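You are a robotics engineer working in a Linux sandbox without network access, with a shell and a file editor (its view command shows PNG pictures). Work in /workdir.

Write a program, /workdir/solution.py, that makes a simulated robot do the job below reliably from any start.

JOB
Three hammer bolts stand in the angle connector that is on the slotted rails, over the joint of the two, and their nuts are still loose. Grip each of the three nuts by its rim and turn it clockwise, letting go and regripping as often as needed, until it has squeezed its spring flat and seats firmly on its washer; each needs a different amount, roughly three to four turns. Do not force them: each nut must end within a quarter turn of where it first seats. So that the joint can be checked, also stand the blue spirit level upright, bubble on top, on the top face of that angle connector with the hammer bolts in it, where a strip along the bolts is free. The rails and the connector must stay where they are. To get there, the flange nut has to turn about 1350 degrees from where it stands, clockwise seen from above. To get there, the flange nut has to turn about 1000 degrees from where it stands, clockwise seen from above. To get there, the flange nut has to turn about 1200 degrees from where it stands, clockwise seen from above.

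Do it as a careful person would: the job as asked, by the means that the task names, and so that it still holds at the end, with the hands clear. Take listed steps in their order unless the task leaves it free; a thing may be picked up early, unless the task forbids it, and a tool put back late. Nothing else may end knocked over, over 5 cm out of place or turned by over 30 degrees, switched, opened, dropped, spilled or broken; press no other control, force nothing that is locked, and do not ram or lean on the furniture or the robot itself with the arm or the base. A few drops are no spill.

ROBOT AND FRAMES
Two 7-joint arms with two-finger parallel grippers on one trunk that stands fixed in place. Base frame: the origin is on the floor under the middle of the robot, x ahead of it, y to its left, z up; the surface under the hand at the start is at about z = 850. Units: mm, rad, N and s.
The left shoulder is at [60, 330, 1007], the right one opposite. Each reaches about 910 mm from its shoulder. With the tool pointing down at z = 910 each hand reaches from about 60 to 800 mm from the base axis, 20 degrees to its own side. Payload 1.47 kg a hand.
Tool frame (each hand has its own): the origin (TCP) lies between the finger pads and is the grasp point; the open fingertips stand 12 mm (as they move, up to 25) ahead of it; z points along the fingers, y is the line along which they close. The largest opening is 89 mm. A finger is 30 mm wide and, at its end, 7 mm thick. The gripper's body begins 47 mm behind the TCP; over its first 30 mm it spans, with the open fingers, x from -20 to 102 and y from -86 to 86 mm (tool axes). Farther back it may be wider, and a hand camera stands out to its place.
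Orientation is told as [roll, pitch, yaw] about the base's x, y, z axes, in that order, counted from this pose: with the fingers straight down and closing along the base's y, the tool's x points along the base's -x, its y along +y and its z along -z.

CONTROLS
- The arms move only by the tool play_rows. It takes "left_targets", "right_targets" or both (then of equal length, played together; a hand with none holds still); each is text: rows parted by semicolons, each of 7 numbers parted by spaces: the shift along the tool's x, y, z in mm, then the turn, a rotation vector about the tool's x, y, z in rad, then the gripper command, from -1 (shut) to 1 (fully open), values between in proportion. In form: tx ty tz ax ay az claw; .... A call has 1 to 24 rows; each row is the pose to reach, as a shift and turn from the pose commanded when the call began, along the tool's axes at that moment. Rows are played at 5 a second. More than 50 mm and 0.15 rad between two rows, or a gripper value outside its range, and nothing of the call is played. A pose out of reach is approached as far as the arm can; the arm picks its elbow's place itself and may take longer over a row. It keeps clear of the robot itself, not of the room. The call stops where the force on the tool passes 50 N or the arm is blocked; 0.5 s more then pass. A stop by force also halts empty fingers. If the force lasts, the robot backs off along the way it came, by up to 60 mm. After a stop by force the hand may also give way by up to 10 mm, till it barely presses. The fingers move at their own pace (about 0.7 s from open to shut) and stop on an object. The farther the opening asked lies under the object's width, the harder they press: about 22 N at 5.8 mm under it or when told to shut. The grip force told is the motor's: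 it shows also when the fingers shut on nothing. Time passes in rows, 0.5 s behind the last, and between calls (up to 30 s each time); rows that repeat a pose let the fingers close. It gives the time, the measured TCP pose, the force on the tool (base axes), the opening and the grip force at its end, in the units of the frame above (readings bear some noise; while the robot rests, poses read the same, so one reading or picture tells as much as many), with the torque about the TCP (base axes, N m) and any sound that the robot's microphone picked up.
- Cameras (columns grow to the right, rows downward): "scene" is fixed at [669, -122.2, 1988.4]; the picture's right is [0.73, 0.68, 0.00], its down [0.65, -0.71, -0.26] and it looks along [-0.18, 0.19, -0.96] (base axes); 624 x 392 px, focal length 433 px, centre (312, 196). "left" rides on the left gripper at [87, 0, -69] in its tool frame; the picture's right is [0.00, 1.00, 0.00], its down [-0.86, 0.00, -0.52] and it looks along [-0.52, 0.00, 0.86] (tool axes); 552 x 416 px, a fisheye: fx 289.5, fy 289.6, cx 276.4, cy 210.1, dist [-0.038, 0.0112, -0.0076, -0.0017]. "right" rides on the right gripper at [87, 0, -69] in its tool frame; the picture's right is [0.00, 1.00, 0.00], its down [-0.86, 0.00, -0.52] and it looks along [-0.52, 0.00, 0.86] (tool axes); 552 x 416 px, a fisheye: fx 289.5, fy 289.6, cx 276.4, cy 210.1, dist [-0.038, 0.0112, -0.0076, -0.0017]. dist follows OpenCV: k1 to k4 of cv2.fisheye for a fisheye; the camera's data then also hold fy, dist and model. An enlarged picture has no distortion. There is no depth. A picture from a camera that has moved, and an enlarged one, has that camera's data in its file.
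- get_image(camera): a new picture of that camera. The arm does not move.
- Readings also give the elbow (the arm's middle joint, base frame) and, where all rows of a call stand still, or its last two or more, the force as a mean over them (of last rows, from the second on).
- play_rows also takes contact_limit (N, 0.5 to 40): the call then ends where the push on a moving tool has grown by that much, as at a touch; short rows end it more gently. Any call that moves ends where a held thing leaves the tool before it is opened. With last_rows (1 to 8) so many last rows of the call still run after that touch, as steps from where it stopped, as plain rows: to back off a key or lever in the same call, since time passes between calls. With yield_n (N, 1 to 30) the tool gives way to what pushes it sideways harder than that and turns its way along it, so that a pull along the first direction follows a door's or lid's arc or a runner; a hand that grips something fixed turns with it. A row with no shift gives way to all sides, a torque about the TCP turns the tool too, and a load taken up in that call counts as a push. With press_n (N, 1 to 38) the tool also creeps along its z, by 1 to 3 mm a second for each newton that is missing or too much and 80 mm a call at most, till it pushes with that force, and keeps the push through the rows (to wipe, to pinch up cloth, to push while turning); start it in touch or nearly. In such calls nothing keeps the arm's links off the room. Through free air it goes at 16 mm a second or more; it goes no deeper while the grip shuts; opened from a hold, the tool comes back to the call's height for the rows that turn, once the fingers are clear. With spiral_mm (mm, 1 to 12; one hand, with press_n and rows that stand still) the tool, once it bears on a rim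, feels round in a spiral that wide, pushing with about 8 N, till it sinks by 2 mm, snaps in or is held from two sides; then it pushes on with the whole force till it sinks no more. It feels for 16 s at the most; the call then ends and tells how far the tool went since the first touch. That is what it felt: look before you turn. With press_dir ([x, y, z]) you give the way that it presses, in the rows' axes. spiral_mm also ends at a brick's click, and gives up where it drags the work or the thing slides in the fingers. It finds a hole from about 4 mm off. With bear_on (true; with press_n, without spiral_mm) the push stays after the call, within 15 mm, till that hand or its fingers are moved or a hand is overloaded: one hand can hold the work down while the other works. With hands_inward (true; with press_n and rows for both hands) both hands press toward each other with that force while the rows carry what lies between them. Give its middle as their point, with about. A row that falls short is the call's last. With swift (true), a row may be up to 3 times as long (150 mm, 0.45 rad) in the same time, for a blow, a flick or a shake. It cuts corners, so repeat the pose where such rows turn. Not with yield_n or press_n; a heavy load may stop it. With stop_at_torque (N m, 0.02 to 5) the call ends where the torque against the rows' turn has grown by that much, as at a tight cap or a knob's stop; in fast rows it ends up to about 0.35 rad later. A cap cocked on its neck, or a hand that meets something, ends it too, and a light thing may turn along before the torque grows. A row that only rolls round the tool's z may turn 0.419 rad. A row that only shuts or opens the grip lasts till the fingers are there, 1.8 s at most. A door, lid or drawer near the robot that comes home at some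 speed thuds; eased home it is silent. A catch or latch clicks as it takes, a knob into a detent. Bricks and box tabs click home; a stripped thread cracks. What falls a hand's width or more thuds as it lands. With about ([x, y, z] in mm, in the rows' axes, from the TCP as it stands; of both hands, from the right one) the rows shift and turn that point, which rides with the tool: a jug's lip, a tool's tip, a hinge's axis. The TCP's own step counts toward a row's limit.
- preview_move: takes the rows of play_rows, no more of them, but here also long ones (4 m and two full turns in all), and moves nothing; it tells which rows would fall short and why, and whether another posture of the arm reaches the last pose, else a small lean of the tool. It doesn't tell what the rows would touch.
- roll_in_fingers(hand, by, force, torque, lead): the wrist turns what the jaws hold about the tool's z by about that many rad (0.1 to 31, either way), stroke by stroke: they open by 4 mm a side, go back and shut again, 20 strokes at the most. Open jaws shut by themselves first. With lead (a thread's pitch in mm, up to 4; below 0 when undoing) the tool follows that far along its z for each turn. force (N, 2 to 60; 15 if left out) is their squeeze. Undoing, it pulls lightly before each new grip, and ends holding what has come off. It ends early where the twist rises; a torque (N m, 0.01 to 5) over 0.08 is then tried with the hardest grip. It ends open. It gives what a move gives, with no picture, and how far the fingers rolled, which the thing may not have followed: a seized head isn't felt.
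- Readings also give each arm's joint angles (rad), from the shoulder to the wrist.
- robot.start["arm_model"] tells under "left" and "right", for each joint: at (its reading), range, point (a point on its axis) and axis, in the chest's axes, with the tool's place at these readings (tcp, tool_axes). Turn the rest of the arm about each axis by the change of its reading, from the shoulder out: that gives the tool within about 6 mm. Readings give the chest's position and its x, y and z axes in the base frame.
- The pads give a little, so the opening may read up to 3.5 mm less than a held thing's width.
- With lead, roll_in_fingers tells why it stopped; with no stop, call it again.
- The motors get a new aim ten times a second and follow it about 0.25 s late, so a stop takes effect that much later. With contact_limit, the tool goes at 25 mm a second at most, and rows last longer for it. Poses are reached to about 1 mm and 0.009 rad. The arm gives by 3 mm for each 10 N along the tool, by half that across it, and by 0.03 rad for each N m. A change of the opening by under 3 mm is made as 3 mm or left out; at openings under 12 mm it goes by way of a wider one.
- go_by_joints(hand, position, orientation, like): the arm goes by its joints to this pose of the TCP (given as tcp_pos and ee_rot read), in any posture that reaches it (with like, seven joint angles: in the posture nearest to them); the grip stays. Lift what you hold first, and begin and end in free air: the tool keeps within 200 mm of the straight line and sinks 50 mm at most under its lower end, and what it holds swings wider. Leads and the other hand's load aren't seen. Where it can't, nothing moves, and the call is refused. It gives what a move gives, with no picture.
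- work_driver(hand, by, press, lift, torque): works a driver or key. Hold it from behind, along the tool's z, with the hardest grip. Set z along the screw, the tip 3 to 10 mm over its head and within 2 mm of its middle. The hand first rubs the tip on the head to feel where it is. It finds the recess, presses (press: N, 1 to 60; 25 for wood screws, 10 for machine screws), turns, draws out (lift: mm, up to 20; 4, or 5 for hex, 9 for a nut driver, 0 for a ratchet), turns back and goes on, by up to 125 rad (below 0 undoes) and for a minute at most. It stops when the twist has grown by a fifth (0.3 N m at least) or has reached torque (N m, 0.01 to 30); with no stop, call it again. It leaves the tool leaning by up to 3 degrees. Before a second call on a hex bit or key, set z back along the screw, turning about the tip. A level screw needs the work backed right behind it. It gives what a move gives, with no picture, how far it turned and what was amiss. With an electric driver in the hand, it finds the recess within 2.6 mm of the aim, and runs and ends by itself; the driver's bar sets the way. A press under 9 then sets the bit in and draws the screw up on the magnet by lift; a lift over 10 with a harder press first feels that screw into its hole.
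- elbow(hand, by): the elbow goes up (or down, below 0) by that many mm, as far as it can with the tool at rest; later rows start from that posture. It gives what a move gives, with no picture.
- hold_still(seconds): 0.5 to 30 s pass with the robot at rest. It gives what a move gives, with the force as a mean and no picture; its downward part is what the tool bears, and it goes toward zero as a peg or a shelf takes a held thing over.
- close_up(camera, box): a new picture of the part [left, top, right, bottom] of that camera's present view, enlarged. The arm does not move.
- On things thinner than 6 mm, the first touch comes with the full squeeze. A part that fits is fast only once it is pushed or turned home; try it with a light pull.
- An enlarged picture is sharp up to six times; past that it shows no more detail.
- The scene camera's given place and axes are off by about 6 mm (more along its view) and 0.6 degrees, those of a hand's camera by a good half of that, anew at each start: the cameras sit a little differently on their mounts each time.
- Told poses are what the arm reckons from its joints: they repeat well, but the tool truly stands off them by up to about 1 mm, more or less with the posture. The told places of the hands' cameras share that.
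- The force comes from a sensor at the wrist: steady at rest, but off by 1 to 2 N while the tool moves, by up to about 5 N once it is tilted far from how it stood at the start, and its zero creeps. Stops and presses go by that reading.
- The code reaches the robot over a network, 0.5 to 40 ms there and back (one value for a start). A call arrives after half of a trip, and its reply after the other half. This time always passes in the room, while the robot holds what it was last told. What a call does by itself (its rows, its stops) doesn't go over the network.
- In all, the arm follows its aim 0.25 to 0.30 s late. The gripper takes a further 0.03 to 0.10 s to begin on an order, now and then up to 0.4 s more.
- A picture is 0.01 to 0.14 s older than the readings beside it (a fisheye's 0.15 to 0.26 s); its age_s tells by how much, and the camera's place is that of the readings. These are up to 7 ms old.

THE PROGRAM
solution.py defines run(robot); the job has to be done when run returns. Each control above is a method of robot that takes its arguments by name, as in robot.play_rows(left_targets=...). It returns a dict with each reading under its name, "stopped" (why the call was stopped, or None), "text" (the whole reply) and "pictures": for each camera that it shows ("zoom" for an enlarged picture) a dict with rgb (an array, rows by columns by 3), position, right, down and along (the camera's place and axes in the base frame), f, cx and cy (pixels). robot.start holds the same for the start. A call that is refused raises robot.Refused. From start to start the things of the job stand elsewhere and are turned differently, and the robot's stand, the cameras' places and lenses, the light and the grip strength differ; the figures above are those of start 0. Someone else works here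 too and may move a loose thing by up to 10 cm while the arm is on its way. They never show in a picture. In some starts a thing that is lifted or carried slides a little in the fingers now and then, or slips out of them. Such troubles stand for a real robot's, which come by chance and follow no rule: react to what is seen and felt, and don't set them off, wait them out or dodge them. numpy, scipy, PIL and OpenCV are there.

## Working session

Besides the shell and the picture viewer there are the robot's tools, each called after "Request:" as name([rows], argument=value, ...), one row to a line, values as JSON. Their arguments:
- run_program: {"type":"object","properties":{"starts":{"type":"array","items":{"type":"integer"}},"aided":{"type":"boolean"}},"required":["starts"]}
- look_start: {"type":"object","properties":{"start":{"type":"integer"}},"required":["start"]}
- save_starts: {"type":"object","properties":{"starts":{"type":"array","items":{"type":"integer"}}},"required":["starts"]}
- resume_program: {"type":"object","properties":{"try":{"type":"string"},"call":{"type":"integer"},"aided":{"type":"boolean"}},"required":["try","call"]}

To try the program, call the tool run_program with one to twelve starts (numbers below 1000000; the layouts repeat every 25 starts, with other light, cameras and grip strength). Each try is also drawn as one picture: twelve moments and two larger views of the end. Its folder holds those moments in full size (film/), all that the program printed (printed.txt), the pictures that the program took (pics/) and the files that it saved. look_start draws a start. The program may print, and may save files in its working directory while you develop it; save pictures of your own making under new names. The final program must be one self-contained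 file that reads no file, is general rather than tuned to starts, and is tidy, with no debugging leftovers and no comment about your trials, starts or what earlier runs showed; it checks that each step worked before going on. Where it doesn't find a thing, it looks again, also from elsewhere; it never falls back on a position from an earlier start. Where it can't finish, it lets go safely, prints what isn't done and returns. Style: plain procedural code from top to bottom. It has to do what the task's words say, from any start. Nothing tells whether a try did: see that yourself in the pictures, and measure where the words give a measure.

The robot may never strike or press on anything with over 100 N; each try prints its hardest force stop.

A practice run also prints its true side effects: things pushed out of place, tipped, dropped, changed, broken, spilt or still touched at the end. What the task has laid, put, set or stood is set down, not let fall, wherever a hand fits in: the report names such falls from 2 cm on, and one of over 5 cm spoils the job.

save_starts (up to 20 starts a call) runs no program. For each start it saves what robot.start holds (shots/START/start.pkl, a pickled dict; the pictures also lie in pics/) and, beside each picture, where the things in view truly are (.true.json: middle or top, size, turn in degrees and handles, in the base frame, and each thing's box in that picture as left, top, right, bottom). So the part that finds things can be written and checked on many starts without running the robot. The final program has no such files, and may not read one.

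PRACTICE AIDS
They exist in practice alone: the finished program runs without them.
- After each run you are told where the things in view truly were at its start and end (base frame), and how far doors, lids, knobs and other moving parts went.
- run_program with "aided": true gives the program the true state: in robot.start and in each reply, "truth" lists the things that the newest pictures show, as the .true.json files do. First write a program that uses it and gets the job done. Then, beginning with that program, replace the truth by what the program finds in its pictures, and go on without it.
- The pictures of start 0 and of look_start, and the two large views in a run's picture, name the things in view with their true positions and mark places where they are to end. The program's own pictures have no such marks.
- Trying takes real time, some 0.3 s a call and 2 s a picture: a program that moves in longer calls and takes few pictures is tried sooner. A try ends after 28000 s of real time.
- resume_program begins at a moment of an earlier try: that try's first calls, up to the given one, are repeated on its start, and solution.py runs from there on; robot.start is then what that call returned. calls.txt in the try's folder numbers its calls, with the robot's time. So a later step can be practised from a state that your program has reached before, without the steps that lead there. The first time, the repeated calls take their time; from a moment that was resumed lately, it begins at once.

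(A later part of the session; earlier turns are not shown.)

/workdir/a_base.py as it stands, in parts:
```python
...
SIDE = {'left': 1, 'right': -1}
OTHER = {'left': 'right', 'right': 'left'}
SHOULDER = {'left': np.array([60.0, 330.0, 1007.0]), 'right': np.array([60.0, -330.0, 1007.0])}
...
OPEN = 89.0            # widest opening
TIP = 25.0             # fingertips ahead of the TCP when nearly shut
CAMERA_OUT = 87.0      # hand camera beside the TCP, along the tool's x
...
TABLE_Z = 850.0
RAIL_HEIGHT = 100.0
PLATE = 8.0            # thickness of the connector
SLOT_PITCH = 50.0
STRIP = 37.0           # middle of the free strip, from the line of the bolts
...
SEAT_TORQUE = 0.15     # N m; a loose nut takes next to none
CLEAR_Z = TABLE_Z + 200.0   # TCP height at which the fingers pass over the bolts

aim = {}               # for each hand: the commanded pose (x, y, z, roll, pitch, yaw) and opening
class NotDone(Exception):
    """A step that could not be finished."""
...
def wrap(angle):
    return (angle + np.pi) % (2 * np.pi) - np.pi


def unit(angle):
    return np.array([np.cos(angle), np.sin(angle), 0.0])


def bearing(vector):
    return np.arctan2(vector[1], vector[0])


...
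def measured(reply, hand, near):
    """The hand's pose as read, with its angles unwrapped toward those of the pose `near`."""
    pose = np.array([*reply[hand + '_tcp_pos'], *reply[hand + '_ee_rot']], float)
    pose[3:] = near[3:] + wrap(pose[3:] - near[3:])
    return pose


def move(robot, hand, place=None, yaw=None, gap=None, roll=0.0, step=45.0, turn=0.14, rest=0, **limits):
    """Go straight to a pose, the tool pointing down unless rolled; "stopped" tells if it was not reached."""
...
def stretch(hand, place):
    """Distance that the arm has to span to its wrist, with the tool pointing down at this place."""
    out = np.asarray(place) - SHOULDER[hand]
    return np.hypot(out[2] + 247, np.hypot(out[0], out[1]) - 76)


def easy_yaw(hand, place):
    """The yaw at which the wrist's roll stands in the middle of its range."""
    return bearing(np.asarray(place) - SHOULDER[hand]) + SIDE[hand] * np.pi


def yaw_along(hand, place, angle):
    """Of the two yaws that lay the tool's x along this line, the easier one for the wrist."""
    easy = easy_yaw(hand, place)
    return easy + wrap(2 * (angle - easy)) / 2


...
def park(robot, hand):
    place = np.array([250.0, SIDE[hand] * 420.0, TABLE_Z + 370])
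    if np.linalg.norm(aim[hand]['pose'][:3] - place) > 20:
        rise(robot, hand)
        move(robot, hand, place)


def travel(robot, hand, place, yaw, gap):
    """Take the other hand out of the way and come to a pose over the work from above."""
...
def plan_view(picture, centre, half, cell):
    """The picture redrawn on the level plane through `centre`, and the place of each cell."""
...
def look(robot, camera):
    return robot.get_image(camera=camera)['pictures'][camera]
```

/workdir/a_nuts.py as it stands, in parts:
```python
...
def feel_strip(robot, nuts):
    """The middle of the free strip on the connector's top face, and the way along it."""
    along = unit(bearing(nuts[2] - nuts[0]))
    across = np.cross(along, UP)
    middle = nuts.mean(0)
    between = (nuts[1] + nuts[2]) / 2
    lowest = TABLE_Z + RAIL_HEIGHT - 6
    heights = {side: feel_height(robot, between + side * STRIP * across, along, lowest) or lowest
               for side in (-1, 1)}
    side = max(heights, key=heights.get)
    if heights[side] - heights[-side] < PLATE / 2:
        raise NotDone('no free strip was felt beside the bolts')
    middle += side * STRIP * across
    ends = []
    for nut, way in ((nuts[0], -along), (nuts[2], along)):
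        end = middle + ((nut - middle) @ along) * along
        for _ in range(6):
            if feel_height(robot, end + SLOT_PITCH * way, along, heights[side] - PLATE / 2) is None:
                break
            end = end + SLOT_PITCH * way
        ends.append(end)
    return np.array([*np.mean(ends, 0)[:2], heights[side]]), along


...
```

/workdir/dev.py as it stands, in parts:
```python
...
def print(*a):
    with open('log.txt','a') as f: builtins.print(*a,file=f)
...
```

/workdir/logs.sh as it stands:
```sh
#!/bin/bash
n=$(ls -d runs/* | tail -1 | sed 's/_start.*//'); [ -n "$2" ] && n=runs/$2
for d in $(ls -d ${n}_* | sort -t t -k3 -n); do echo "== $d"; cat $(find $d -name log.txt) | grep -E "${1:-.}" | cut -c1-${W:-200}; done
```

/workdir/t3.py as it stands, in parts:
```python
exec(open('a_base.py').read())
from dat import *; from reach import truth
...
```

View /workdir/view/m.png

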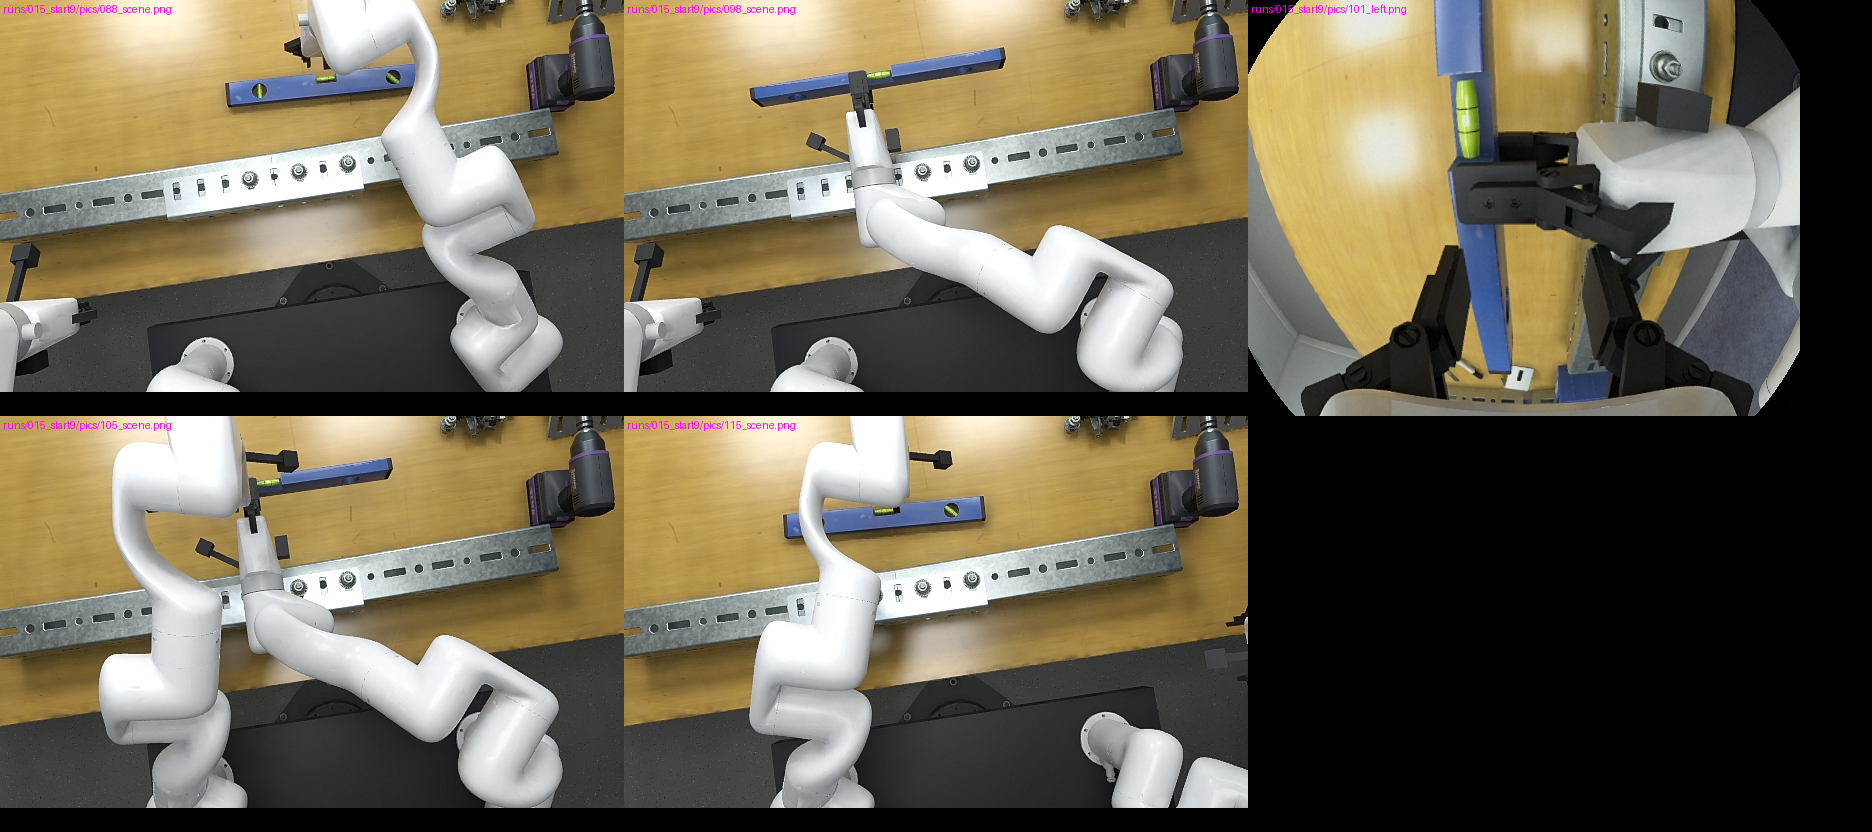

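```bash
cd /workdir && python3 - <<'EOF'
s=open('a_base.py').read()
s=s.replace("""CLEAR_Z = TABLE_Z + 200.0   # TCP height at which the fingers pass over the bolts
""","""LEVEL_WIDTH = 22.0
LEVEL_HEIGHT = 52.0
LEVEL_HOLD = 38.0      # TCP over the foot of the upright level
CLEAR_Z = TABLE_Z + 205.0   # TCP height at which the fingers, and a level in them, pass over the bolts
""").replace("""UP = np""","""REACH = 636.0          # the most that stretch() may give
UP = np""")
open('a_base.py','w').write(s)
s=open('a_nuts.py').read()
s=s.replace('''    """The middle of the free strip on the connector's top face, and the way along it."""''','''    """Feel out the connector's top face: the middle of its free strip, and how the rail runs."""''')
s=s.replace('''    middle = nuts.mean(0)
''','').replace('''    middle += side * STRIP * across
''','''    middle = nuts.mean(0) + side * STRIP * across
''')
s=s.replace("""    return np.array([*np.mean(ends, 0)[:2], heights[side]]), along
""","""    strip = np.array([*np.mean(ends, 0)[:2], heights[side]])
    return {'strip': strip, 'along': along, 'across': across, 'bolts': nuts.mean(0)}
""")
open('a_nuts.py','w').write(s)
EOF
cat > a_level.py <<'EOF'

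# ---------------------------------------------------------------- finding the level

def blue_bar(picture, centre, half, cell):
    """The longest slim blue thing on a level plane, or None. Its "vial" is None if it shows none."""
    view, grid = plan_view(picture, centre, half, cell)
    red, green, blue = np.moveaxis(view, 2, 0)
    body = ndimage.binary_opening(blue - np.maximum(red, green) > 0.12 * (blue + 25))
    glass = ndimage.binary_opening((green > red + 4) & (green > 1.25 * blue + 10))
    if not body.any():
        return None
    groups, count = ndimage.label(ndimage.distance_transform_edt(~body) * cell < 35)
    best = None
    for group in range(1, count + 1):
        points = grid[body & (groups == group)]
        if len(points) * cell ** 2 < 1200:
            continue
        angle = np.radians(cv2.minAreaRect(points[:, :2].astype('f4'))[2])
        way = max(unit(angle), unit(angle + np.pi / 2), key=lambda way: np.ptp(points @ way))
        side = np.cross(UP, way)
        ends, edges = np.percentile(points @ way, [0.2, 99.8]), np.percentile(points @ side, [1, 99])
        length, width = np.ptp(ends) + cell, np.ptp(edges) + cell
        if not (2 * width < length < 520 and width < 80) or (best and length < best['length']):
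            continue
        best = {'centre': ends.mean() * way + edges.mean() * side + centre[2] * UP,
                'way': way, 'length': length, 'width': width, 'vial': None}
        vials, number = ndimage.label(glass & (groups == group))
        for vial in (grid[vials == n] for n in range(1, number + 1)):
            if 28 < np.ptp(vial @ way) + cell < 60:
                best['vial'] = vial.mean(0)
                best['centre'] += ((best['vial'] - best['centre']) @ way) * way
    return best


def from_bolts(rail, place):
    """How far a place lies from the line of the bolts, and the way from that line toward it."""
    distance = (place - rail['bolts']) @ rail['across']
    return abs(distance), np.copysign(1, distance) * rail['across']


def floor_under(rail, place):
    return rail['strip'][2] if from_bolts(rail, place)[0] < RAIL_WIDTH / 2 + 8 else TABLE_Z


def spot_level(robot, rail):
    """The level's rough place and line: from the scene camera, or else from the hands' cameras."""
    for hand in SIDE:
        park(robot, hand)
    views = [('scene', None), ('left', (480, 60, 0)), ('right', (480, -60, 0)), ('left', (520, 280, 0)),
             ('right', (520, -280, 0)), ('left', (450, 50, np.pi))]
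    for camera, pose in views:
        if pose:
            travel(robot, camera, [*pose[:2], TABLE_Z + 360], pose[2], 0)
        picture = look(robot, camera)
        for floor in (rail['strip'][2], TABLE_Z):
            bar = blue_bar(picture, [650, 0, floor + 25], (450, 700), 2.5)
            if (bar and (bar['vial'] is not None or bar['length'] > 390)
                    and floor in (TABLE_Z, floor_under(rail, bar['centre']))):
                return bar
    raise NotDone('the spirit level was not found')


def choose_grip(rail, level):
    """The hand for the level and the point of its line, nearest its middle, that this hand reaches."""
    low = floor_under(rail, level['centre']) + LEVEL_HOLD + 25
    for offset in [0, *range(40, 201, 5)]:
        options = [(stretch(hand, [*point[:2], low]), hand, point) for hand in SIDE
                   for point in (level['centre'] + offset * level['way'], level['centre'] - offset * level['way'])]
        options = [option for option in options if option[0] < REACH + offset / 40]
        if options:
            over_strip = [*rail['strip'][:2], CLEAR_Z]
            return min(options, key=lambda option: max(option[0], stretch(option[1], over_strip)))[1:]
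    raise NotDone('the spirit level is out of reach')


def examine_level(robot, rail, level):
    """Look straight down on the level where it is to be gripped; None if it isn't there."""
    for _ in range(3):
        hand, point = choose_grip(rail, level)
        floor = floor_under(rail, level['centre'])
        yaw = easy_yaw(hand, point)
        travel(robot, hand, [*(point + (CAMERA_OUT - 25) * unit(yaw))[:2], floor + 205], yaw, OPEN)
        picture = look(robot, hand)
        bar = blue_bar(picture, [*point[:2], floor + LEVEL_HEIGHT], (170, 170), 1.0)
        lying = bar is not None and bar['width'] > 37
        if lying:
            bar = blue_bar(picture, [*point[:2], floor + LEVEL_WIDTH], (170, 170), 1.0)
        if bar is None:
            return None
        if bar['vial'] is None:
            bar['centre'] += ((level['centre'] - bar['centre']) @ bar['way']) * bar['way']
        off_line = np.linalg.norm(np.cross(point - bar['centre'], bar['way'])[2])
        off_middle = abs((level['centre'] - bar['centre']) @ bar['way'])
        level = dict(bar, lying=lying, floor=floor)
        if off_line < 15 and off_middle < 30 and floor == floor_under(rail, level['centre']):
            return level
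    return None


# ---------------------------------------------------------------- handling the level

def grip_level(robot, hand, level, point, yaw):
    """Grip the level across, from above. Tells if it is between the fingers."""
    width, hold = (LEVEL_HEIGHT, 27) if level['lying'] else (LEVEL_WIDTH, LEVEL_HOLD)
    gap = width + (24 if level['floor'] == TABLE_Z else 14)
    place = np.array([*point[:2], level['floor'] + hold])
    easy = easy_yaw(hand, place)
    near = place + 70 * unit(easy) if stretch(hand, [*place[:2], CLEAR_Z]) > REACH else place
    travel(robot, hand, [*near[:2], CLEAR_Z], easy + wrap(yaw - easy), gap)
    move(robot, hand, place + 50 * UP)
    if not move(robot, hand, place, contact_limit=6)['stopped']:
        if abs(move(robot, hand, gap=0)[hand + '_opening'] - width) < 5:
            return True
        move(robot, hand, gap=gap)
    return False


def carry(robot, hand, place=None, yaw=None, roll=0.0):
    """Move with the level in the hand. Tells if it got there and is still held."""
    reply = move(robot, hand, place, yaw, roll=roll, step=30, turn=0.1)
    return not reply['stopped'] and reply[hand + '_opening'] > LEVEL_WIDTH / 2


def set_down(robot, hand, place):
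    """Lower the level at this TCP place until it is borne, and let go. Tells if it was set down."""
    reply = move(robot, hand, place + 15 * UP, step=5, contact_limit=6)
    if not reply['stopped']:
        reply = move(robot, hand, place - 12 * UP, step=2, contact_limit=6)
    width = reply[hand + '_opening']
    move(robot, hand, gap=width + 10, rest=1)
    move(robot, hand, aim[hand]['pose'][:3] + 45 * UP, step=15)
    return bool(reply['stopped']) and width > LEVEL_WIDTH / 2


def lifting_spot(rail, hand, place):
    """The nearest place, clear of the rail, from which the hand can lift to full height."""
    spot = np.array([*place[:2], CLEAR_Z])
    away = from_bolts(rail, spot)[1]
    for _ in range(80):
        if stretch(hand, spot) < REACH - 8:
            break
        spot += 8 * unit(bearing(SHOULDER[hand] - spot))
        spot += max(0, 160 - (spot - rail['bolts']) @ away) * away
    return np.array([*spot[:2], place[2]])


def yaw_along_rail(rail, hand):
    """The nearest yaw at which the level in this hand lies along the rail."""
    yaw = aim[hand]['pose'][5]
    return yaw + wrap(2 * (bearing(rail['along']) - yaw)) / 2


def draw_from_rail(robot, rail, hand, level):
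    """Where the gripper has no room beside the rail: draw the level out under the fingertips."""
    distance, away = from_bolts(rail, level['centre'])
    place = level['centre'] + max(0, RAIL_WIDTH / 2 + 25 - distance) * away + (TIP - 6) * UP
    easy = easy_yaw(hand, place)
    travel(robot, hand, [*place[:2], CLEAR_Z], easy + wrap(bearing(-away) - easy), 70)
    move(robot, hand, place + 10 * UP, contact_limit=6)
    if move(robot, hand, place - 8 * UP, step=2, contact_limit=4)['stopped']:
        move(robot, hand, aim[hand]['pose'][:3] + (155 - distance) * away, step=6, rest=1, press_n=8)


def pull_near(robot, rail, hand, level, point):
    """Where its middle is out of reach: take the level by its near part and slide it closer."""
    if not grip_level(robot, hand, level, point, yaw_along(hand, point, bearing(level['way']))):
        return
    place, yaw = aim[hand]['pose'][:3] + UP, yaw_along_rail(rail, hand)
    to_middle = Rotation.from_euler('z', yaw - aim[hand]['pose'][5]).apply(level['centre'] - point)
    if carry(robot, hand, place, yaw):
        carry(robot, hand, lifting_spot(rail, hand, place + to_middle) - to_middle)
    move(robot, hand, gap=(LEVEL_HEIGHT if level['lying'] else LEVEL_WIDTH) + 20, rest=1)
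    move(robot, hand, aim[hand]['pose'][:3] + 45 * UP)


def lift_level(robot, rail, hand, level, point, yaw):
    """Grip the level and bring it to full height, lying along the rail. Tells if it is there."""
    if not grip_level(robot, hand, level, point, yaw):
        return False
    home, home_yaw = aim[hand]['pose'][:3].copy(), aim[hand]['pose'][5]
    low = home + 20 * UP
    spot = lifting_spot(rail, hand, low)
    if (carry(robot, hand, low) and carry(robot, hand, low, yaw_along_rail(rail, hand))
            and carry(robot, hand, spot) and carry(robot, hand, [*spot[:2], CLEAR_Z])):
        return True
    put_back(robot, hand, spot - 20 * UP)
    return False


def put_back(robot, hand, place):
    """After a carry that failed: if the level is still in the hand, set it down at this TCP place."""
    if robot.hold_still(seconds=0.5)[hand + '_opening'] > LEVEL_WIDTH / 2:
        carry(robot, hand, [*place[:2], aim[hand]['pose'][2]])
        set_down(robot, hand, place)


def hand_over(robot, rail, giver):
    """Roll the level upright in one hand and take it from above with the other. Tells if it worked.

    Each hand holds the level on its own side of the middle.
    """
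    taker = OTHER[giver]
    toward_taker = SIDE[taker] * rail['along']
    middle = np.array([610.0, SIDE[taker] * 150.0, CLEAR_Z + 35])
    yaw, roll = bearing(-toward_taker), SIDE[taker] * np.pi / 2
    held = middle - GIVER_OFFSET * toward_taker - 16 * rail['across']
    taken = middle + TAKER_OFFSET * toward_taker + (LEVEL_HOLD - LEVEL_HEIGHT / 2) * UP
    if not (carry(robot, giver, [560, SIDE[giver] * 120, middle[2]], yaw) and carry(robot, giver, held, yaw, roll)):
        return False
    move(robot, taker, taken + 60 * toward_taker + 50 * UP, yaw_along(taker, taken, yaw), gap=60)
    move(robot, taker, taken + 45 * UP, contact_limit=8)
    if (move(robot, taker, taken, contact_limit=6)['stopped']
            or abs(move(robot, taker, gap=0)[taker + '_opening'] - LEVEL_WIDTH) > 5):
        move(robot, taker, gap=60)
        move(robot, taker, taken + 60 * toward_taker + 50 * UP)
        park(robot, taker)
        return False
    move(robot, giver, gap=75, roll=roll, rest=1)
    move(robot, giver, held - 70 * rail['across'], roll=roll)
    move(robot, giver, [400, SIDE[giver] * 250, TABLE_Z + 350])
    return True


def bring_to_strip(robot, rail, hand, level):
    """Pick the level up, stand it upright if it lies, and set it on the strip. Tells if that went well."""
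    point, goal = level['centre'], rail['strip'] + LEVEL_HOLD * UP
    yaw = yaw_along(hand, point, bearing(level['way']))
    if level['lying']:
        side = np.cross(UP, level['way'])
        yaw = bearing(side * ((level['vial'] - point) @ side)) + SIDE[hand] * np.pi / 2
        point = point + GIVER_OFFSET * unit(yaw)
    if not lift_level(robot, rail, hand, level, point, yaw):
        return False
    back = np.array([*aim[hand]['pose'][:2], level['floor'] + LEVEL_HOLD])
    if level['lying']:
        if not hand_over(robot, rail, hand):
            put_back(robot, hand, back - 11 * UP)
            return False
        hand = OTHER[hand]
        goal += TAKER_OFFSET * SIDE[hand] * rail['along']
        back = lifting_spot(rail, hand, back)
    if carry(robot, hand, [*goal[:2], CLEAR_Z], yaw_along_rail(rail, hand)):
        return set_down(robot, hand, goal)
    put_back(robot, hand, back)
    return False


def stands_on_strip(robot, rail):
    level = examine_level(robot, rail, {'centre': rail['strip'], 'way': rail['along']})
    if level is None or level['lying'] or level['vial'] is None:
        return False
    off = level['centre'] - rail['strip']
    return (abs(off @ rail['across']) < 12 and abs(off @ rail['along']) < 60
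            and abs(level['way'] @ rail['across']) < 0.06)


def stand_level(robot, rail):
    """Find the level and take the next step with it, until it is seen standing on the strip."""
    for _ in range(14):
        level = examine_level(robot, rail, spot_level(robot, rail))
        if level is None:
            continue
        hand, point = choose_grip(rail, level)
        room = from_bolts(rail, point)[0] - RAIL_WIDTH / 2
        if level['floor'] == TABLE_Z and room < 84 * abs(level['way'] @ rail['along']):
            draw_from_rail(robot, rail, hand, level)
        elif np.linalg.norm(point - level['centre']) > 1:
            pull_near(robot, rail, hand, level, point)
        elif level['vial'] is not None and bring_to_strip(robot, rail, hand, level):
            if stands_on_strip(robot, rail):
                return
    raise NotDone('the spirit level does not stand on the connector')

EOF
python3 - <<'EOF'
s=open('/workdir/a_base.py').read()
s=s.replace("RAIL_HEIGHT = 100.0\n","RAIL_HEIGHT = 100.0\nRAIL_WIDTH = 100.0\n").replace("CLEAR_Z = TABLE_Z + 205.0","GIVER_OFFSET = 35.0    # grips of a hand-over, from the level's middle\nTAKER_OFFSET = 28.0\nCLEAR_Z = TABLE_Z + 205.0")
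open('/workdir/a_base.py','w').write(s)
EOF
cat > a_run2.py <<'EOF'

def tl(r): return [t for t in r['truth'] if t['name']=='spirit level'][0]
_ex=examine_level
def examine_level(robot,rail,level):
    out=_ex(robot,rail,level)
    print('EXAM', level['centre'].round(), '->', out and (out['centre'].round(), round(np.degrees(bearing(out['way'])),1), round(out['width'],1), out['lying'], out['vial'] is not None))
    return out
def run(robot):
    for hand in SIDE:
        near=np.array([0,0,0,0,0,easy_yaw(hand,robot.start[hand+'_tcp_pos'])])
        aim[hand] = {'pose': measured(robot.start, hand, near), 'gap': OPEN}
    T=robot.start.get('truth') or robot.get_image(camera='scene')['truth']
    C=np.array([t for t in T if t['name']=='angle connector'][0]['centre'],float)
    along=unit(np.radians(90.9))
    rail={'strip':np.array([C[0]-21,C[1],957.5]),'along':along,'across':np.cross(along,UP),'bolts':C+[17.3,-75,56]}
    try:
        stand_level(robot,rail); print('DONE')
    except NotDone as e: print('NOTDONE',e)
    for hand in SIDE: park(robot,hand)
EOF
cat a_base.py a_level.py a_run2.py dev.py > solution.py; python3 -c "import solution"
```

```text
(no output)
```

Request:
resume_program(try="014_start9", call=68, aided=true)

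```text
start 9: the program ran to its end; ended at 185 s after 33 calls; force stops 0; side effects: none; picture: runs/016_start9/film.png
truly, at the start (base frame, mm): flange nut middle [453.0, -52.0, 975.0], turned to 700.0 degrees (shut 0.0, open 2051.0); flange nut middle [451.0, 48.0, 974.0], turned to 1050.0 degrees (shut 0.0, open 2051.0); flange nut middle [450.0, 148.0, 975.0], turned to 850.0 degrees (shut 0.0, open 2051.0); spirit level middle [601.0, -37.0, 876.0], turned 87.0 degrees; angle connector middle [434.0, 123.0, 916.0], turned 90.0 degrees; sprung washer middle [453.0, -52.0, 961.0], slid to 8.0 (shut 0.0, open 18.0); hammer bolt middle [453.0, -52.0, 965.0], turned 91.0 degrees; sprung washer middle [450.0, 148.0, 961.0], slid to 8.0 (shut 0.0, open 18.0); hammer bolt middle [450.0, 148.0, 965.0], turned 90.0 degrees; sprung washer middle [451.0, 48.0, 961.0], slid to 8.0 (shut 0.0, open 18.0); hammer bolt middle [451.0, 48.0, 965.0], turned 91.0 degrees; slotted rail middle [455.0, -192.0, 900.0], turned 91.0 degrees
truly, at the end (base frame, mm): flange nut middle [453.0, -52.0, 975.0], turned to 700.0 degrees (shut 0.0, open 2051.0); flange nut middle [451.0, 48.0, 974.0], turned to 1050.0 degrees (shut 0.0, open 2051.0); flange nut middle [450.0, 148.0, 975.0], turned to 850.0 degrees (shut 0.0, open 2051.0); spirit level middle [415.0, 118.0, 984.0], turned 91.0 degrees; angle connector middle [434.0, 123.0, 916.0], turned 90.0 degrees; slotted rail middle [450.0, 391.0, 900.0], turned 90.0 degrees; direction switch middle [566.0, -523.0, 1013.0], slid to 5.0 (shut -5.0, open 5.0); impact wrench middle [577.0, -529.0, 993.0], turned -95.0 degrees; pack release key middle [522.0, -524.0, 921.0], slid to -0.0 (shut 0.0, open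 4.0); sprung washer middle [450.0, 148.0, 961.0], slid to 8.0 (shut 0.0, open 18.0); hammer bolt middle [450.0, 148.0, 965.0], turned 90.0 degrees; slotted rail middle [455.0, -192.0, 900.0], turned 91.0 degrees
truly, parts that move: flange nut turns from 0 (shut) to 2051 (open) degrees: 700 at the start, 700 to 700 on the way, 700 at the end; flange nut turns from 0 (shut) to 2051 (open) degrees: 1050 at the start, 1050 to 1050 on the way, 1050 at the end; flange nut turns from 0 (shut) to 2051 (open) degrees: 850 at the start, 850 to 850 on the way, 850 at the end; sprung washer slides from 0 (shut) to 18 (open) mm: 8 at the start, -0 to 8 on the way, 8 at the end; flange nut turns from 0 (shut) to 3703 (open) degrees: -0 at the start, -0 to -0 on the way, -0 at the end; direction switch slides from -5 (shut) to 5 (open) mm: 5 at the start, 5 to 5 on the way, 5 at the end; pack release key slides from 0 (shut) to 4 (open) mm: -0 at the start, -0 to -0 on the way, -0 at the end; flange nut turns from 0 (shut) to 3703 (open) degrees: -0 at the start, -0 to -0 on the way, -0 at the end
```

```bash
cd /workdir && W=260 ./logs.sh . | sed 's/\[700, 1050, 850\]//; s/stand_level.//; s/bring_to_strip/bts/' | cut -c1-190
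```

```text
== runs/016_start9
  . 127.3 spot_level/park r p 250.4 -419.3 1223.1 r 0.01 0.00 3.09 F 0.2 -0.3 0.2 T 0.03 0.03 0.00 o 88.8  [(651, -40, 861, 87, 90)] 
  . spot_level/look get_image {'camera': 'scene'} [(651, -40, 861, 87, 90)]
  . 131.4 examine_level/examine_level/travel r p 591.8 -73.4 1054.3 r -0.00 -0.00 -2.69 F 0.1 -0.2 0.4 T 0.02 0.02 0.00 o 88.8  [(651, -40, 861, 87, 90)] 
  . examine_level/examine_level/look get_image {'camera': 'right'} [(651, -40, 861, 87, 90)]
EXAM [648. -46. 875.] -> (array([650., -37., 872.]), np.float64(87.6), np.float64(51.0), np.True_, True)
  . 132.7 bts/lift_level/grip_level/travel r p 591.4 -73.7 1054.1 r -0.00 -0.00 -1.61 F 0.0 -0.1 0.3 T 0.00 0.00 0.00 o 75.6  [(651, -40, 861, 87, 90)] 
  . 134.4 bts/lift_level/grip_level/travel r p 585.2 -100.0 1054.8 r -0.00 -0.00 -1.62 F 0.0 -0.2 0.3 T 0.02 0.00 0.00 o 75.6  [(651, -40, 861, 87, 90)] 
  . 135.9 bts/lift_level/grip_level r p 648.4 -72.8 925.8 r -0.00 -0.00 -1.62 F 0.4 -0.6 -0.4 T 0.07 0.06 0.00 o 75.6  [(651, -40, 861, 87, 90)] 
  . 138.4 bts/lift_level/grip_level r p 649.0 -72.0 877.1 r -0.00 -0.00 -1.62 F 0.1 -0.3 0.4 T 0.04 0.02 0.00 o 75.6  [(651, -40, 861, 87, 90)] 
  . 139.7 bts/lift_level/grip_level r p 649.3 -72.1 877.1 r 0.01 0.00 -1.62 F 0.7 -0.4 0.2 T 0.21 -0.07 0.00 o 52.1  [(651, -41, 861, 87, 90)] 
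  . 140.6 bts/lift_level/carry r p 649.2 -72.0 897.6 r 0.01 -0.00 -1.62 F 0.0 -0.1 -3.2 T -0.11 0.00 0.00 o 52.1  [(651, -41, 881, 87, 90)] 
  . 141.4 bts/lift_level/carry r p 649.2 -71.9 896.7 r 0.01 0.00 -1.56 F 0.0 -0.3 -4.1 T -0.10 0.00 0.01 o 52.1  [(649, -41, 880, 91, 90)] 
  . 142.3 bts/lift_level/carry r p 634.3 -79.3 897.5 r 0.01 0.00 -1.56 F 0.2 0.0 -3.7 T -0.13 0.03 0.00 o 52.1  [(634, -48, 881, 91, 90)] 
  . 144.2 bts/lift_level/carry r p 633.6 -78.6 1055.6 r 0.01 0.00 -1.56 F 0.1 0.1 -3.8 T -0.14 0.01 0.00 o 52.1  [(633, -47, 1039, 91, 90)] 
  . 145.7 bts/hand_over/carry r p 558.6 -120.4 1089.4 r 0.00 0.00 -1.55 F 0.0 -0.5 -3.8 T -0.07 0.02 0.00 o 52.1  [(558, -89, 1073, 91, 90)] 
  . 149.7 bts/hand_over/carry r p 593.2 114.5 1090.5 r 1.57 0.00 -1.55 F 2.4 0.5 -3.1 T -0.16 0.24 -0.06 o 52.1  [(609, 146, 1090, 91, 0)] 
  . 152.6 bts/hand_over l p 608.4 237.9 1153.3 r 0.00 0.00 1.58 F -0.6 -0.1 1.2 T 0.01 -0.07 0.00 o 59.9  [(609, 145, 1090, 91, 0)] 
  . 156.3 bts/hand_over l p 608.7 178.8 1146.3 r 0.00 0.00 1.59 F -0.4 0.0 0.9 T -0.02 -0.06 -0.01 o 59.9  [(609, 145, 1090, 91, 0)] 
  . 158.7 bts/hand_over l p 609.4 177.7 1101.2 r -0.00 -0.01 1.59 F -0.1 0.6 0.3 T -0.08 -0.02 -0.01 o 59.9  [(608, 145, 1090, 91, 0)] 
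  . 160.0 bts/hand_over l p 608.6 177.1 1101.0 r 0.00 0.00 1.58 F -3.1 -1.0 0.4 T -0.07 -0.22 -0.33 o 21.9  [(610, 145, 1090, 91, 0)] 
  . 161.4 bts/hand_over r p 593.3 114.0 1090.3 r 1.57 0.00 -1.55 F 2.4 0.4 1.1 T -0.03 0.18 -0.06 o 74.8  [(611, 146, 1089, 91, 1)] 
  . 162.5 bts/hand_over r p 522.9 112.7 1090.1 r 1.57 0.00 -1.55 F 2.4 0.5 1.2 T -0.02 0.20 -0.07 o 74.8  [(611, 146, 1088, 91, 1)] 
  . 165.6 bts/hand_over r p 399.0 -251.3 1199.2 r 0.00 0.01 -1.55 F 0.4 -0.6 0.6 T 0.07 0.06 0.00 o 74.8  [(611, 146, 1089, 91, 1)] 
  . 168.3 bts/carry l p 412.5 150.3 1055.0 r 0.00 -0.01 1.59 F -0.5 0.2 0.4 T 0.10 -0.07 -0.02 o 21.9  [(414, 118, 1043, 91, 1)] 
  . 170.7 bts/set_down l p 412.6 150.7 1010.2 r -0.00 0.00 1.59 F -0.3 -0.1 0.5 T 0.14 -0.04 0.00 o 21.9  [(414, 118, 998, 91, 0)] 
  . 173.5 bts/set_down l p 413.3 151.0 995.7 r -0.00 0.00 1.59 F -1.0 0.1 0.7 T -0.01 -0.07 -0.02 o 21.9  [(415, 118, 984, 91, 0)] stopped in row 12 (left hand): the force on the tool change
  . 174.5 bts/set_down l p 412.4 150.7 995.6 r 0.01 0.00 1.59 F -3.1 0.5 1.2 T 0.01 0.00 0.00 o 31.6  [(415, 118, 984, 91, 0)] 
  . 176.6 bts/set_down l p 413.3 150.9 1038.3 r 0.01 0.00 1.59 F -0.2 0.2 0.5 T -0.04 -0.04 -0.01 o 31.6  [(415, 118, 984, 91, 0)] 
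  . 178.4 stands_on_strip/examine_level/examine_level/travel/park r p 248.7 -420.7 1219.0 r 0.01 0.01 -1.55 F 0.4 -0.4 0.6 T 0.07 0.06 0.01 o 74.8  [(415, 118, 984, 91, 0)] 
  . 179.1 stands_on_strip/examine_level/examine_level/travel/rise l p 412.8 151.5 1054.0 r 0.01 0.00 1.59 F -0.1 0.0 0.2 T -0.01 -0.02 -0.01 o 31.6  [(415, 118, 984, 91, 0)] 
  . 180.4 stands_on_strip/examine_level/examine_level/travel l p 413.0 151.1 1054.2 r -0.00 0.00 2.62 F -0.3 -0.3 0.5 T 0.03 -0.04 -0.01 o 88.3  [(415, 118, 984, 91, 0)] 
  . 181.7 stands_on_strip/examine_level/examine_level/travel l p 358.7 154.3 1162.4 r -0.00 0.00 2.61 F -0.1 0.0 0.4 T 0.00 -0.03 -0.01 o 88.3  [(415, 118, 984, 91, 0)] 
  . stands_on_strip/examine_level/examine_level/look get_image {'camera': 'left'} [(415, 118, 984, 91, 0)]
EXAM [413. 123. 958.] -> (array([ 415.,  118., 1010.]), np.float64(91.3), np.float64(23.6), np.False_, True)
DONE
  . 184.5 park l p 250.9 419.0 1220.3 r 0.00 0.00 2.61 F -0.3 0.1 0.5 T -0.01 -0.05 -0.01 o 88.3  [(415, 118, 984, 91, 0)] 
```

```bash
cd /workdir && ls && cat a_base.py
```

```text
a_base.py
a_level.py
a_nuts.py
a_run1.py
a_run2.py
dat.py
dev.py
lib0.py
lib1.py
lib2.py
logs.sh
mont.py
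p_collect.py
p_geo.py
p_ho.py
pics
reach.py
runs
shots
solution.py
start0
t1.py
t2.py
t2b.py
t3.py
view
vis.py
"""Seat the three flange nuts, then stand the spirit level on the angle connector.

Lengths are in mm, angles in rad, places in the base frame.
"""
import itertools

import cv2
import numpy as np
from scipy import ndimage, signal
from scipy.spatial.transform import Rotation

# The robot
SIDE = {'left': 1, 'right': -1}
OTHER = {'left': 'right', 'right': 'left'}
SHOULDER = {'left': np.array([60.0, 330.0, 1007.0]), 'right': np.array([60.0, -330.0, 1007.0])}
TOOL_DOWN = Rotation.from_matrix(np.diag([-1.0, 1.0, -1.0]))
OPEN = 89.0            # widest opening
TIP = 25.0             # fingertips ahead of the TCP when nearly shut
CAMERA_OUT = 87.0      # hand camera beside the TCP, along the tool's x
REACH = 636.0          # the most that stretch() may give
UP = np.array([0.0, 0.0, 1.0])

# The things
TABLE_Z = 850.0
RAIL_HEIGHT = 100.0
RAIL_WIDTH = 100.0
PLATE = 8.0            # thickness of the connector
SLOT_PITCH = 50.0
STRIP = 37.0           # middle of the free strip, from the line of the bolts
THREAD = 1.75
SEAT_TORQUE = 0.15     # N m; a loose nut takes next to none
LEVEL_WIDTH = 22.0
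LEVEL_HEIGHT = 52.0
LEVEL_HOLD = 38.0      # TCP over the foot of the upright level
GIVER_OFFSET = 35.0    # grips of a hand-over, from the level's middle
TAKER_OFFSET = 28.0
CLEAR_Z = TABLE_Z + 205.0   # TCP height at which the fingers, and a level in them, pass over the bolts

aim = {}               # for each hand: the commanded pose (x, y, z, roll, pitch, yaw) and opening


class NotDone(Exception):
    """A step that could not be finished."""


# ---------------------------------------------------------------- moving

def wrap(angle):
    return (angle + np.pi) % (2 * np.pi) - np.pi


def unit(angle):
    return np.array([np.cos(angle), np.sin(angle), 0.0])


def bearing(vector):
    return np.arctan2(vector[1], vector[0])


def tool_axes(pose):
    return Rotation.from_euler('xyz', pose[3:]) * TOOL_DOWN


def measured(reply, hand, near):
    """The hand's pose as read, with its angles unwrapped toward those of the pose `near`."""
    pose = np.array([*reply[hand + '_tcp_pos'], *reply[hand + '_ee_rot']], float)
    pose[3:] = near[3:] + wrap(pose[3:] - near[3:])
    return pose


def move(robot, hand, place=None, yaw=None, gap=None, roll=0.0, step=45.0, turn=0.14, rest=0, **limits):
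    """Go straight to a pose, the tool pointing down unless rolled; "stopped" tells if it was not reached."""
    state = aim[hand]
    start = state['pose'].copy()
    goal = np.array([*(start[:3] if place is None else place), roll, 0, start[5] if yaw is None else yaw])
    if gap is not None:
        state['gap'] = gap
    way = goal - start
    count = int(max(np.linalg.norm(way[:3]) / step, np.linalg.norm(way[3:]) / turn)) + 1
    path = [start + way * (i + 1) / count for i in range(count)] + [goal] * rest
    for first in range(0, len(path), 24):
        part = path[first:first + 24]
        back = tool_axes(state['pose']).inv()
        rows, before = [], np.zeros(3)
        for pose in part:
            spin = (back * tool_axes(pose)).as_rotvec()
            if np.linalg.norm(spin - before) > np.pi:
                spin *= 1 - 2 * np.pi / np.linalg.norm(spin)
            before = spin
            row = [*back.apply(pose[:3] - state['pose'][:3]), *spin, 2 * state['gap'] / OPEN - 1]
            rows.append(' '.join('%.4f' % value for value in row))
        reply = robot.play_rows(**{hand + '_targets': ';'.join(rows)}, **limits)
        reached = measured(reply, hand, (state['pose'] + part[-1]) / 2)
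        miss = reached - part[-1]
        if reply['stopped'] or np.linalg.norm(miss[:3]) > 5 or np.linalg.norm(miss[3:]) > 0.05:
            state['pose'] = reached
            return dict(reply, stopped=reply['stopped'] or 'fell short')
        free = np.linalg.norm(way[:3]) > 15 and np.linalg.norm(reply[hand + '_contact_force']) < 1.5
        state['pose'] = part[-1] + (0.5 * miss if free else 0)
    return reply


def stretch(hand, place):
    """Distance that the arm has to span to its wrist, with the tool pointing down at this place."""
    out = np.asarray(place) - SHOULDER[hand]
    return np.hypot(out[2] + 247, np.hypot(out[0], out[1]) - 76)


def easy_yaw(hand, place):
    """The yaw at which the wrist's roll stands in the middle of its range."""
    return bearing(np.asarray(place) - SHOULDER[hand]) + SIDE[hand] * np.pi


def yaw_along(hand, place, angle):
    """Of the two yaws that lay the tool's x along this line, the easier one for the wrist."""
    easy = easy_yaw(hand, place)
    return easy + wrap(2 * (angle - easy)) / 2


def nearer_hand(place):
    return 'left' if place[1] > 0 else 'right'


def rise(robot, hand):
    place = aim[hand]['pose'][:3]
    if place[2] < CLEAR_Z - 8:
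        move(robot, hand, [*place[:2], CLEAR_Z])


def park(robot, hand):
    place = np.array([250.0, SIDE[hand] * 420.0, TABLE_Z + 370])
    if np.linalg.norm(aim[hand]['pose'][:3] - place) > 20:
        rise(robot, hand)
        move(robot, hand, place)


def travel(robot, hand, place, yaw, gap):
    """Take the other hand out of the way and come to a pose over the work from above."""
    park(robot, OTHER[hand])
    rise(robot, hand)
    if np.linalg.norm(aim[hand]['pose'][:3] - place) < 250 and abs(aim[hand]['pose'][5] - yaw) > 1:
        move(robot, hand, yaw=yaw, gap=gap, turn=0.4)
    return move(robot, hand, place, yaw, gap, rest=1)


# ---------------------------------------------------------------- seeing

def project(picture, points):
    """Column and row at which the points show in the picture."""
    rays = np.asarray(points, float) - picture['position']
    x, y, z = (rays @ picture[axis] for axis in ('right', 'down', 'along'))
    if picture.get('model') == 'fisheye':
        radius = np.maximum(np.hypot(x, y), 1e-9)
        angle = np.arctan2(radius, z)
        scale = angle * np.polyval([*picture['dist'][::-1], 1], np.minimum(angle, 1.2) ** 2) / radius
    else:
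        scale = 1 / np.maximum(z, 1e-3)
    return (picture['cx'] + picture['f'] * scale * x,
            picture['cy'] + picture.get('fy', picture['f']) * scale * y)


def plan_view(picture, centre, half, cell):
    """The picture redrawn on the level plane through `centre`, and the place of each cell."""
    xs, ys = (centre[i] + np.arange(-half[i], half[i] + cell / 2, cell) for i in (0, 1))
    grid = np.stack(np.broadcast_arrays(xs[:, None], ys[None, :], centre[2]), -1)
    columns, rows = project(picture, grid)
    view = cv2.remap(picture['rgb'], columns.astype('f4'), rows.astype('f4'), cv2.INTER_LINEAR)
    return view.astype(float), grid


def look(robot, camera):
    return robot.get_image(camera=camera)['pictures'][camera]
```

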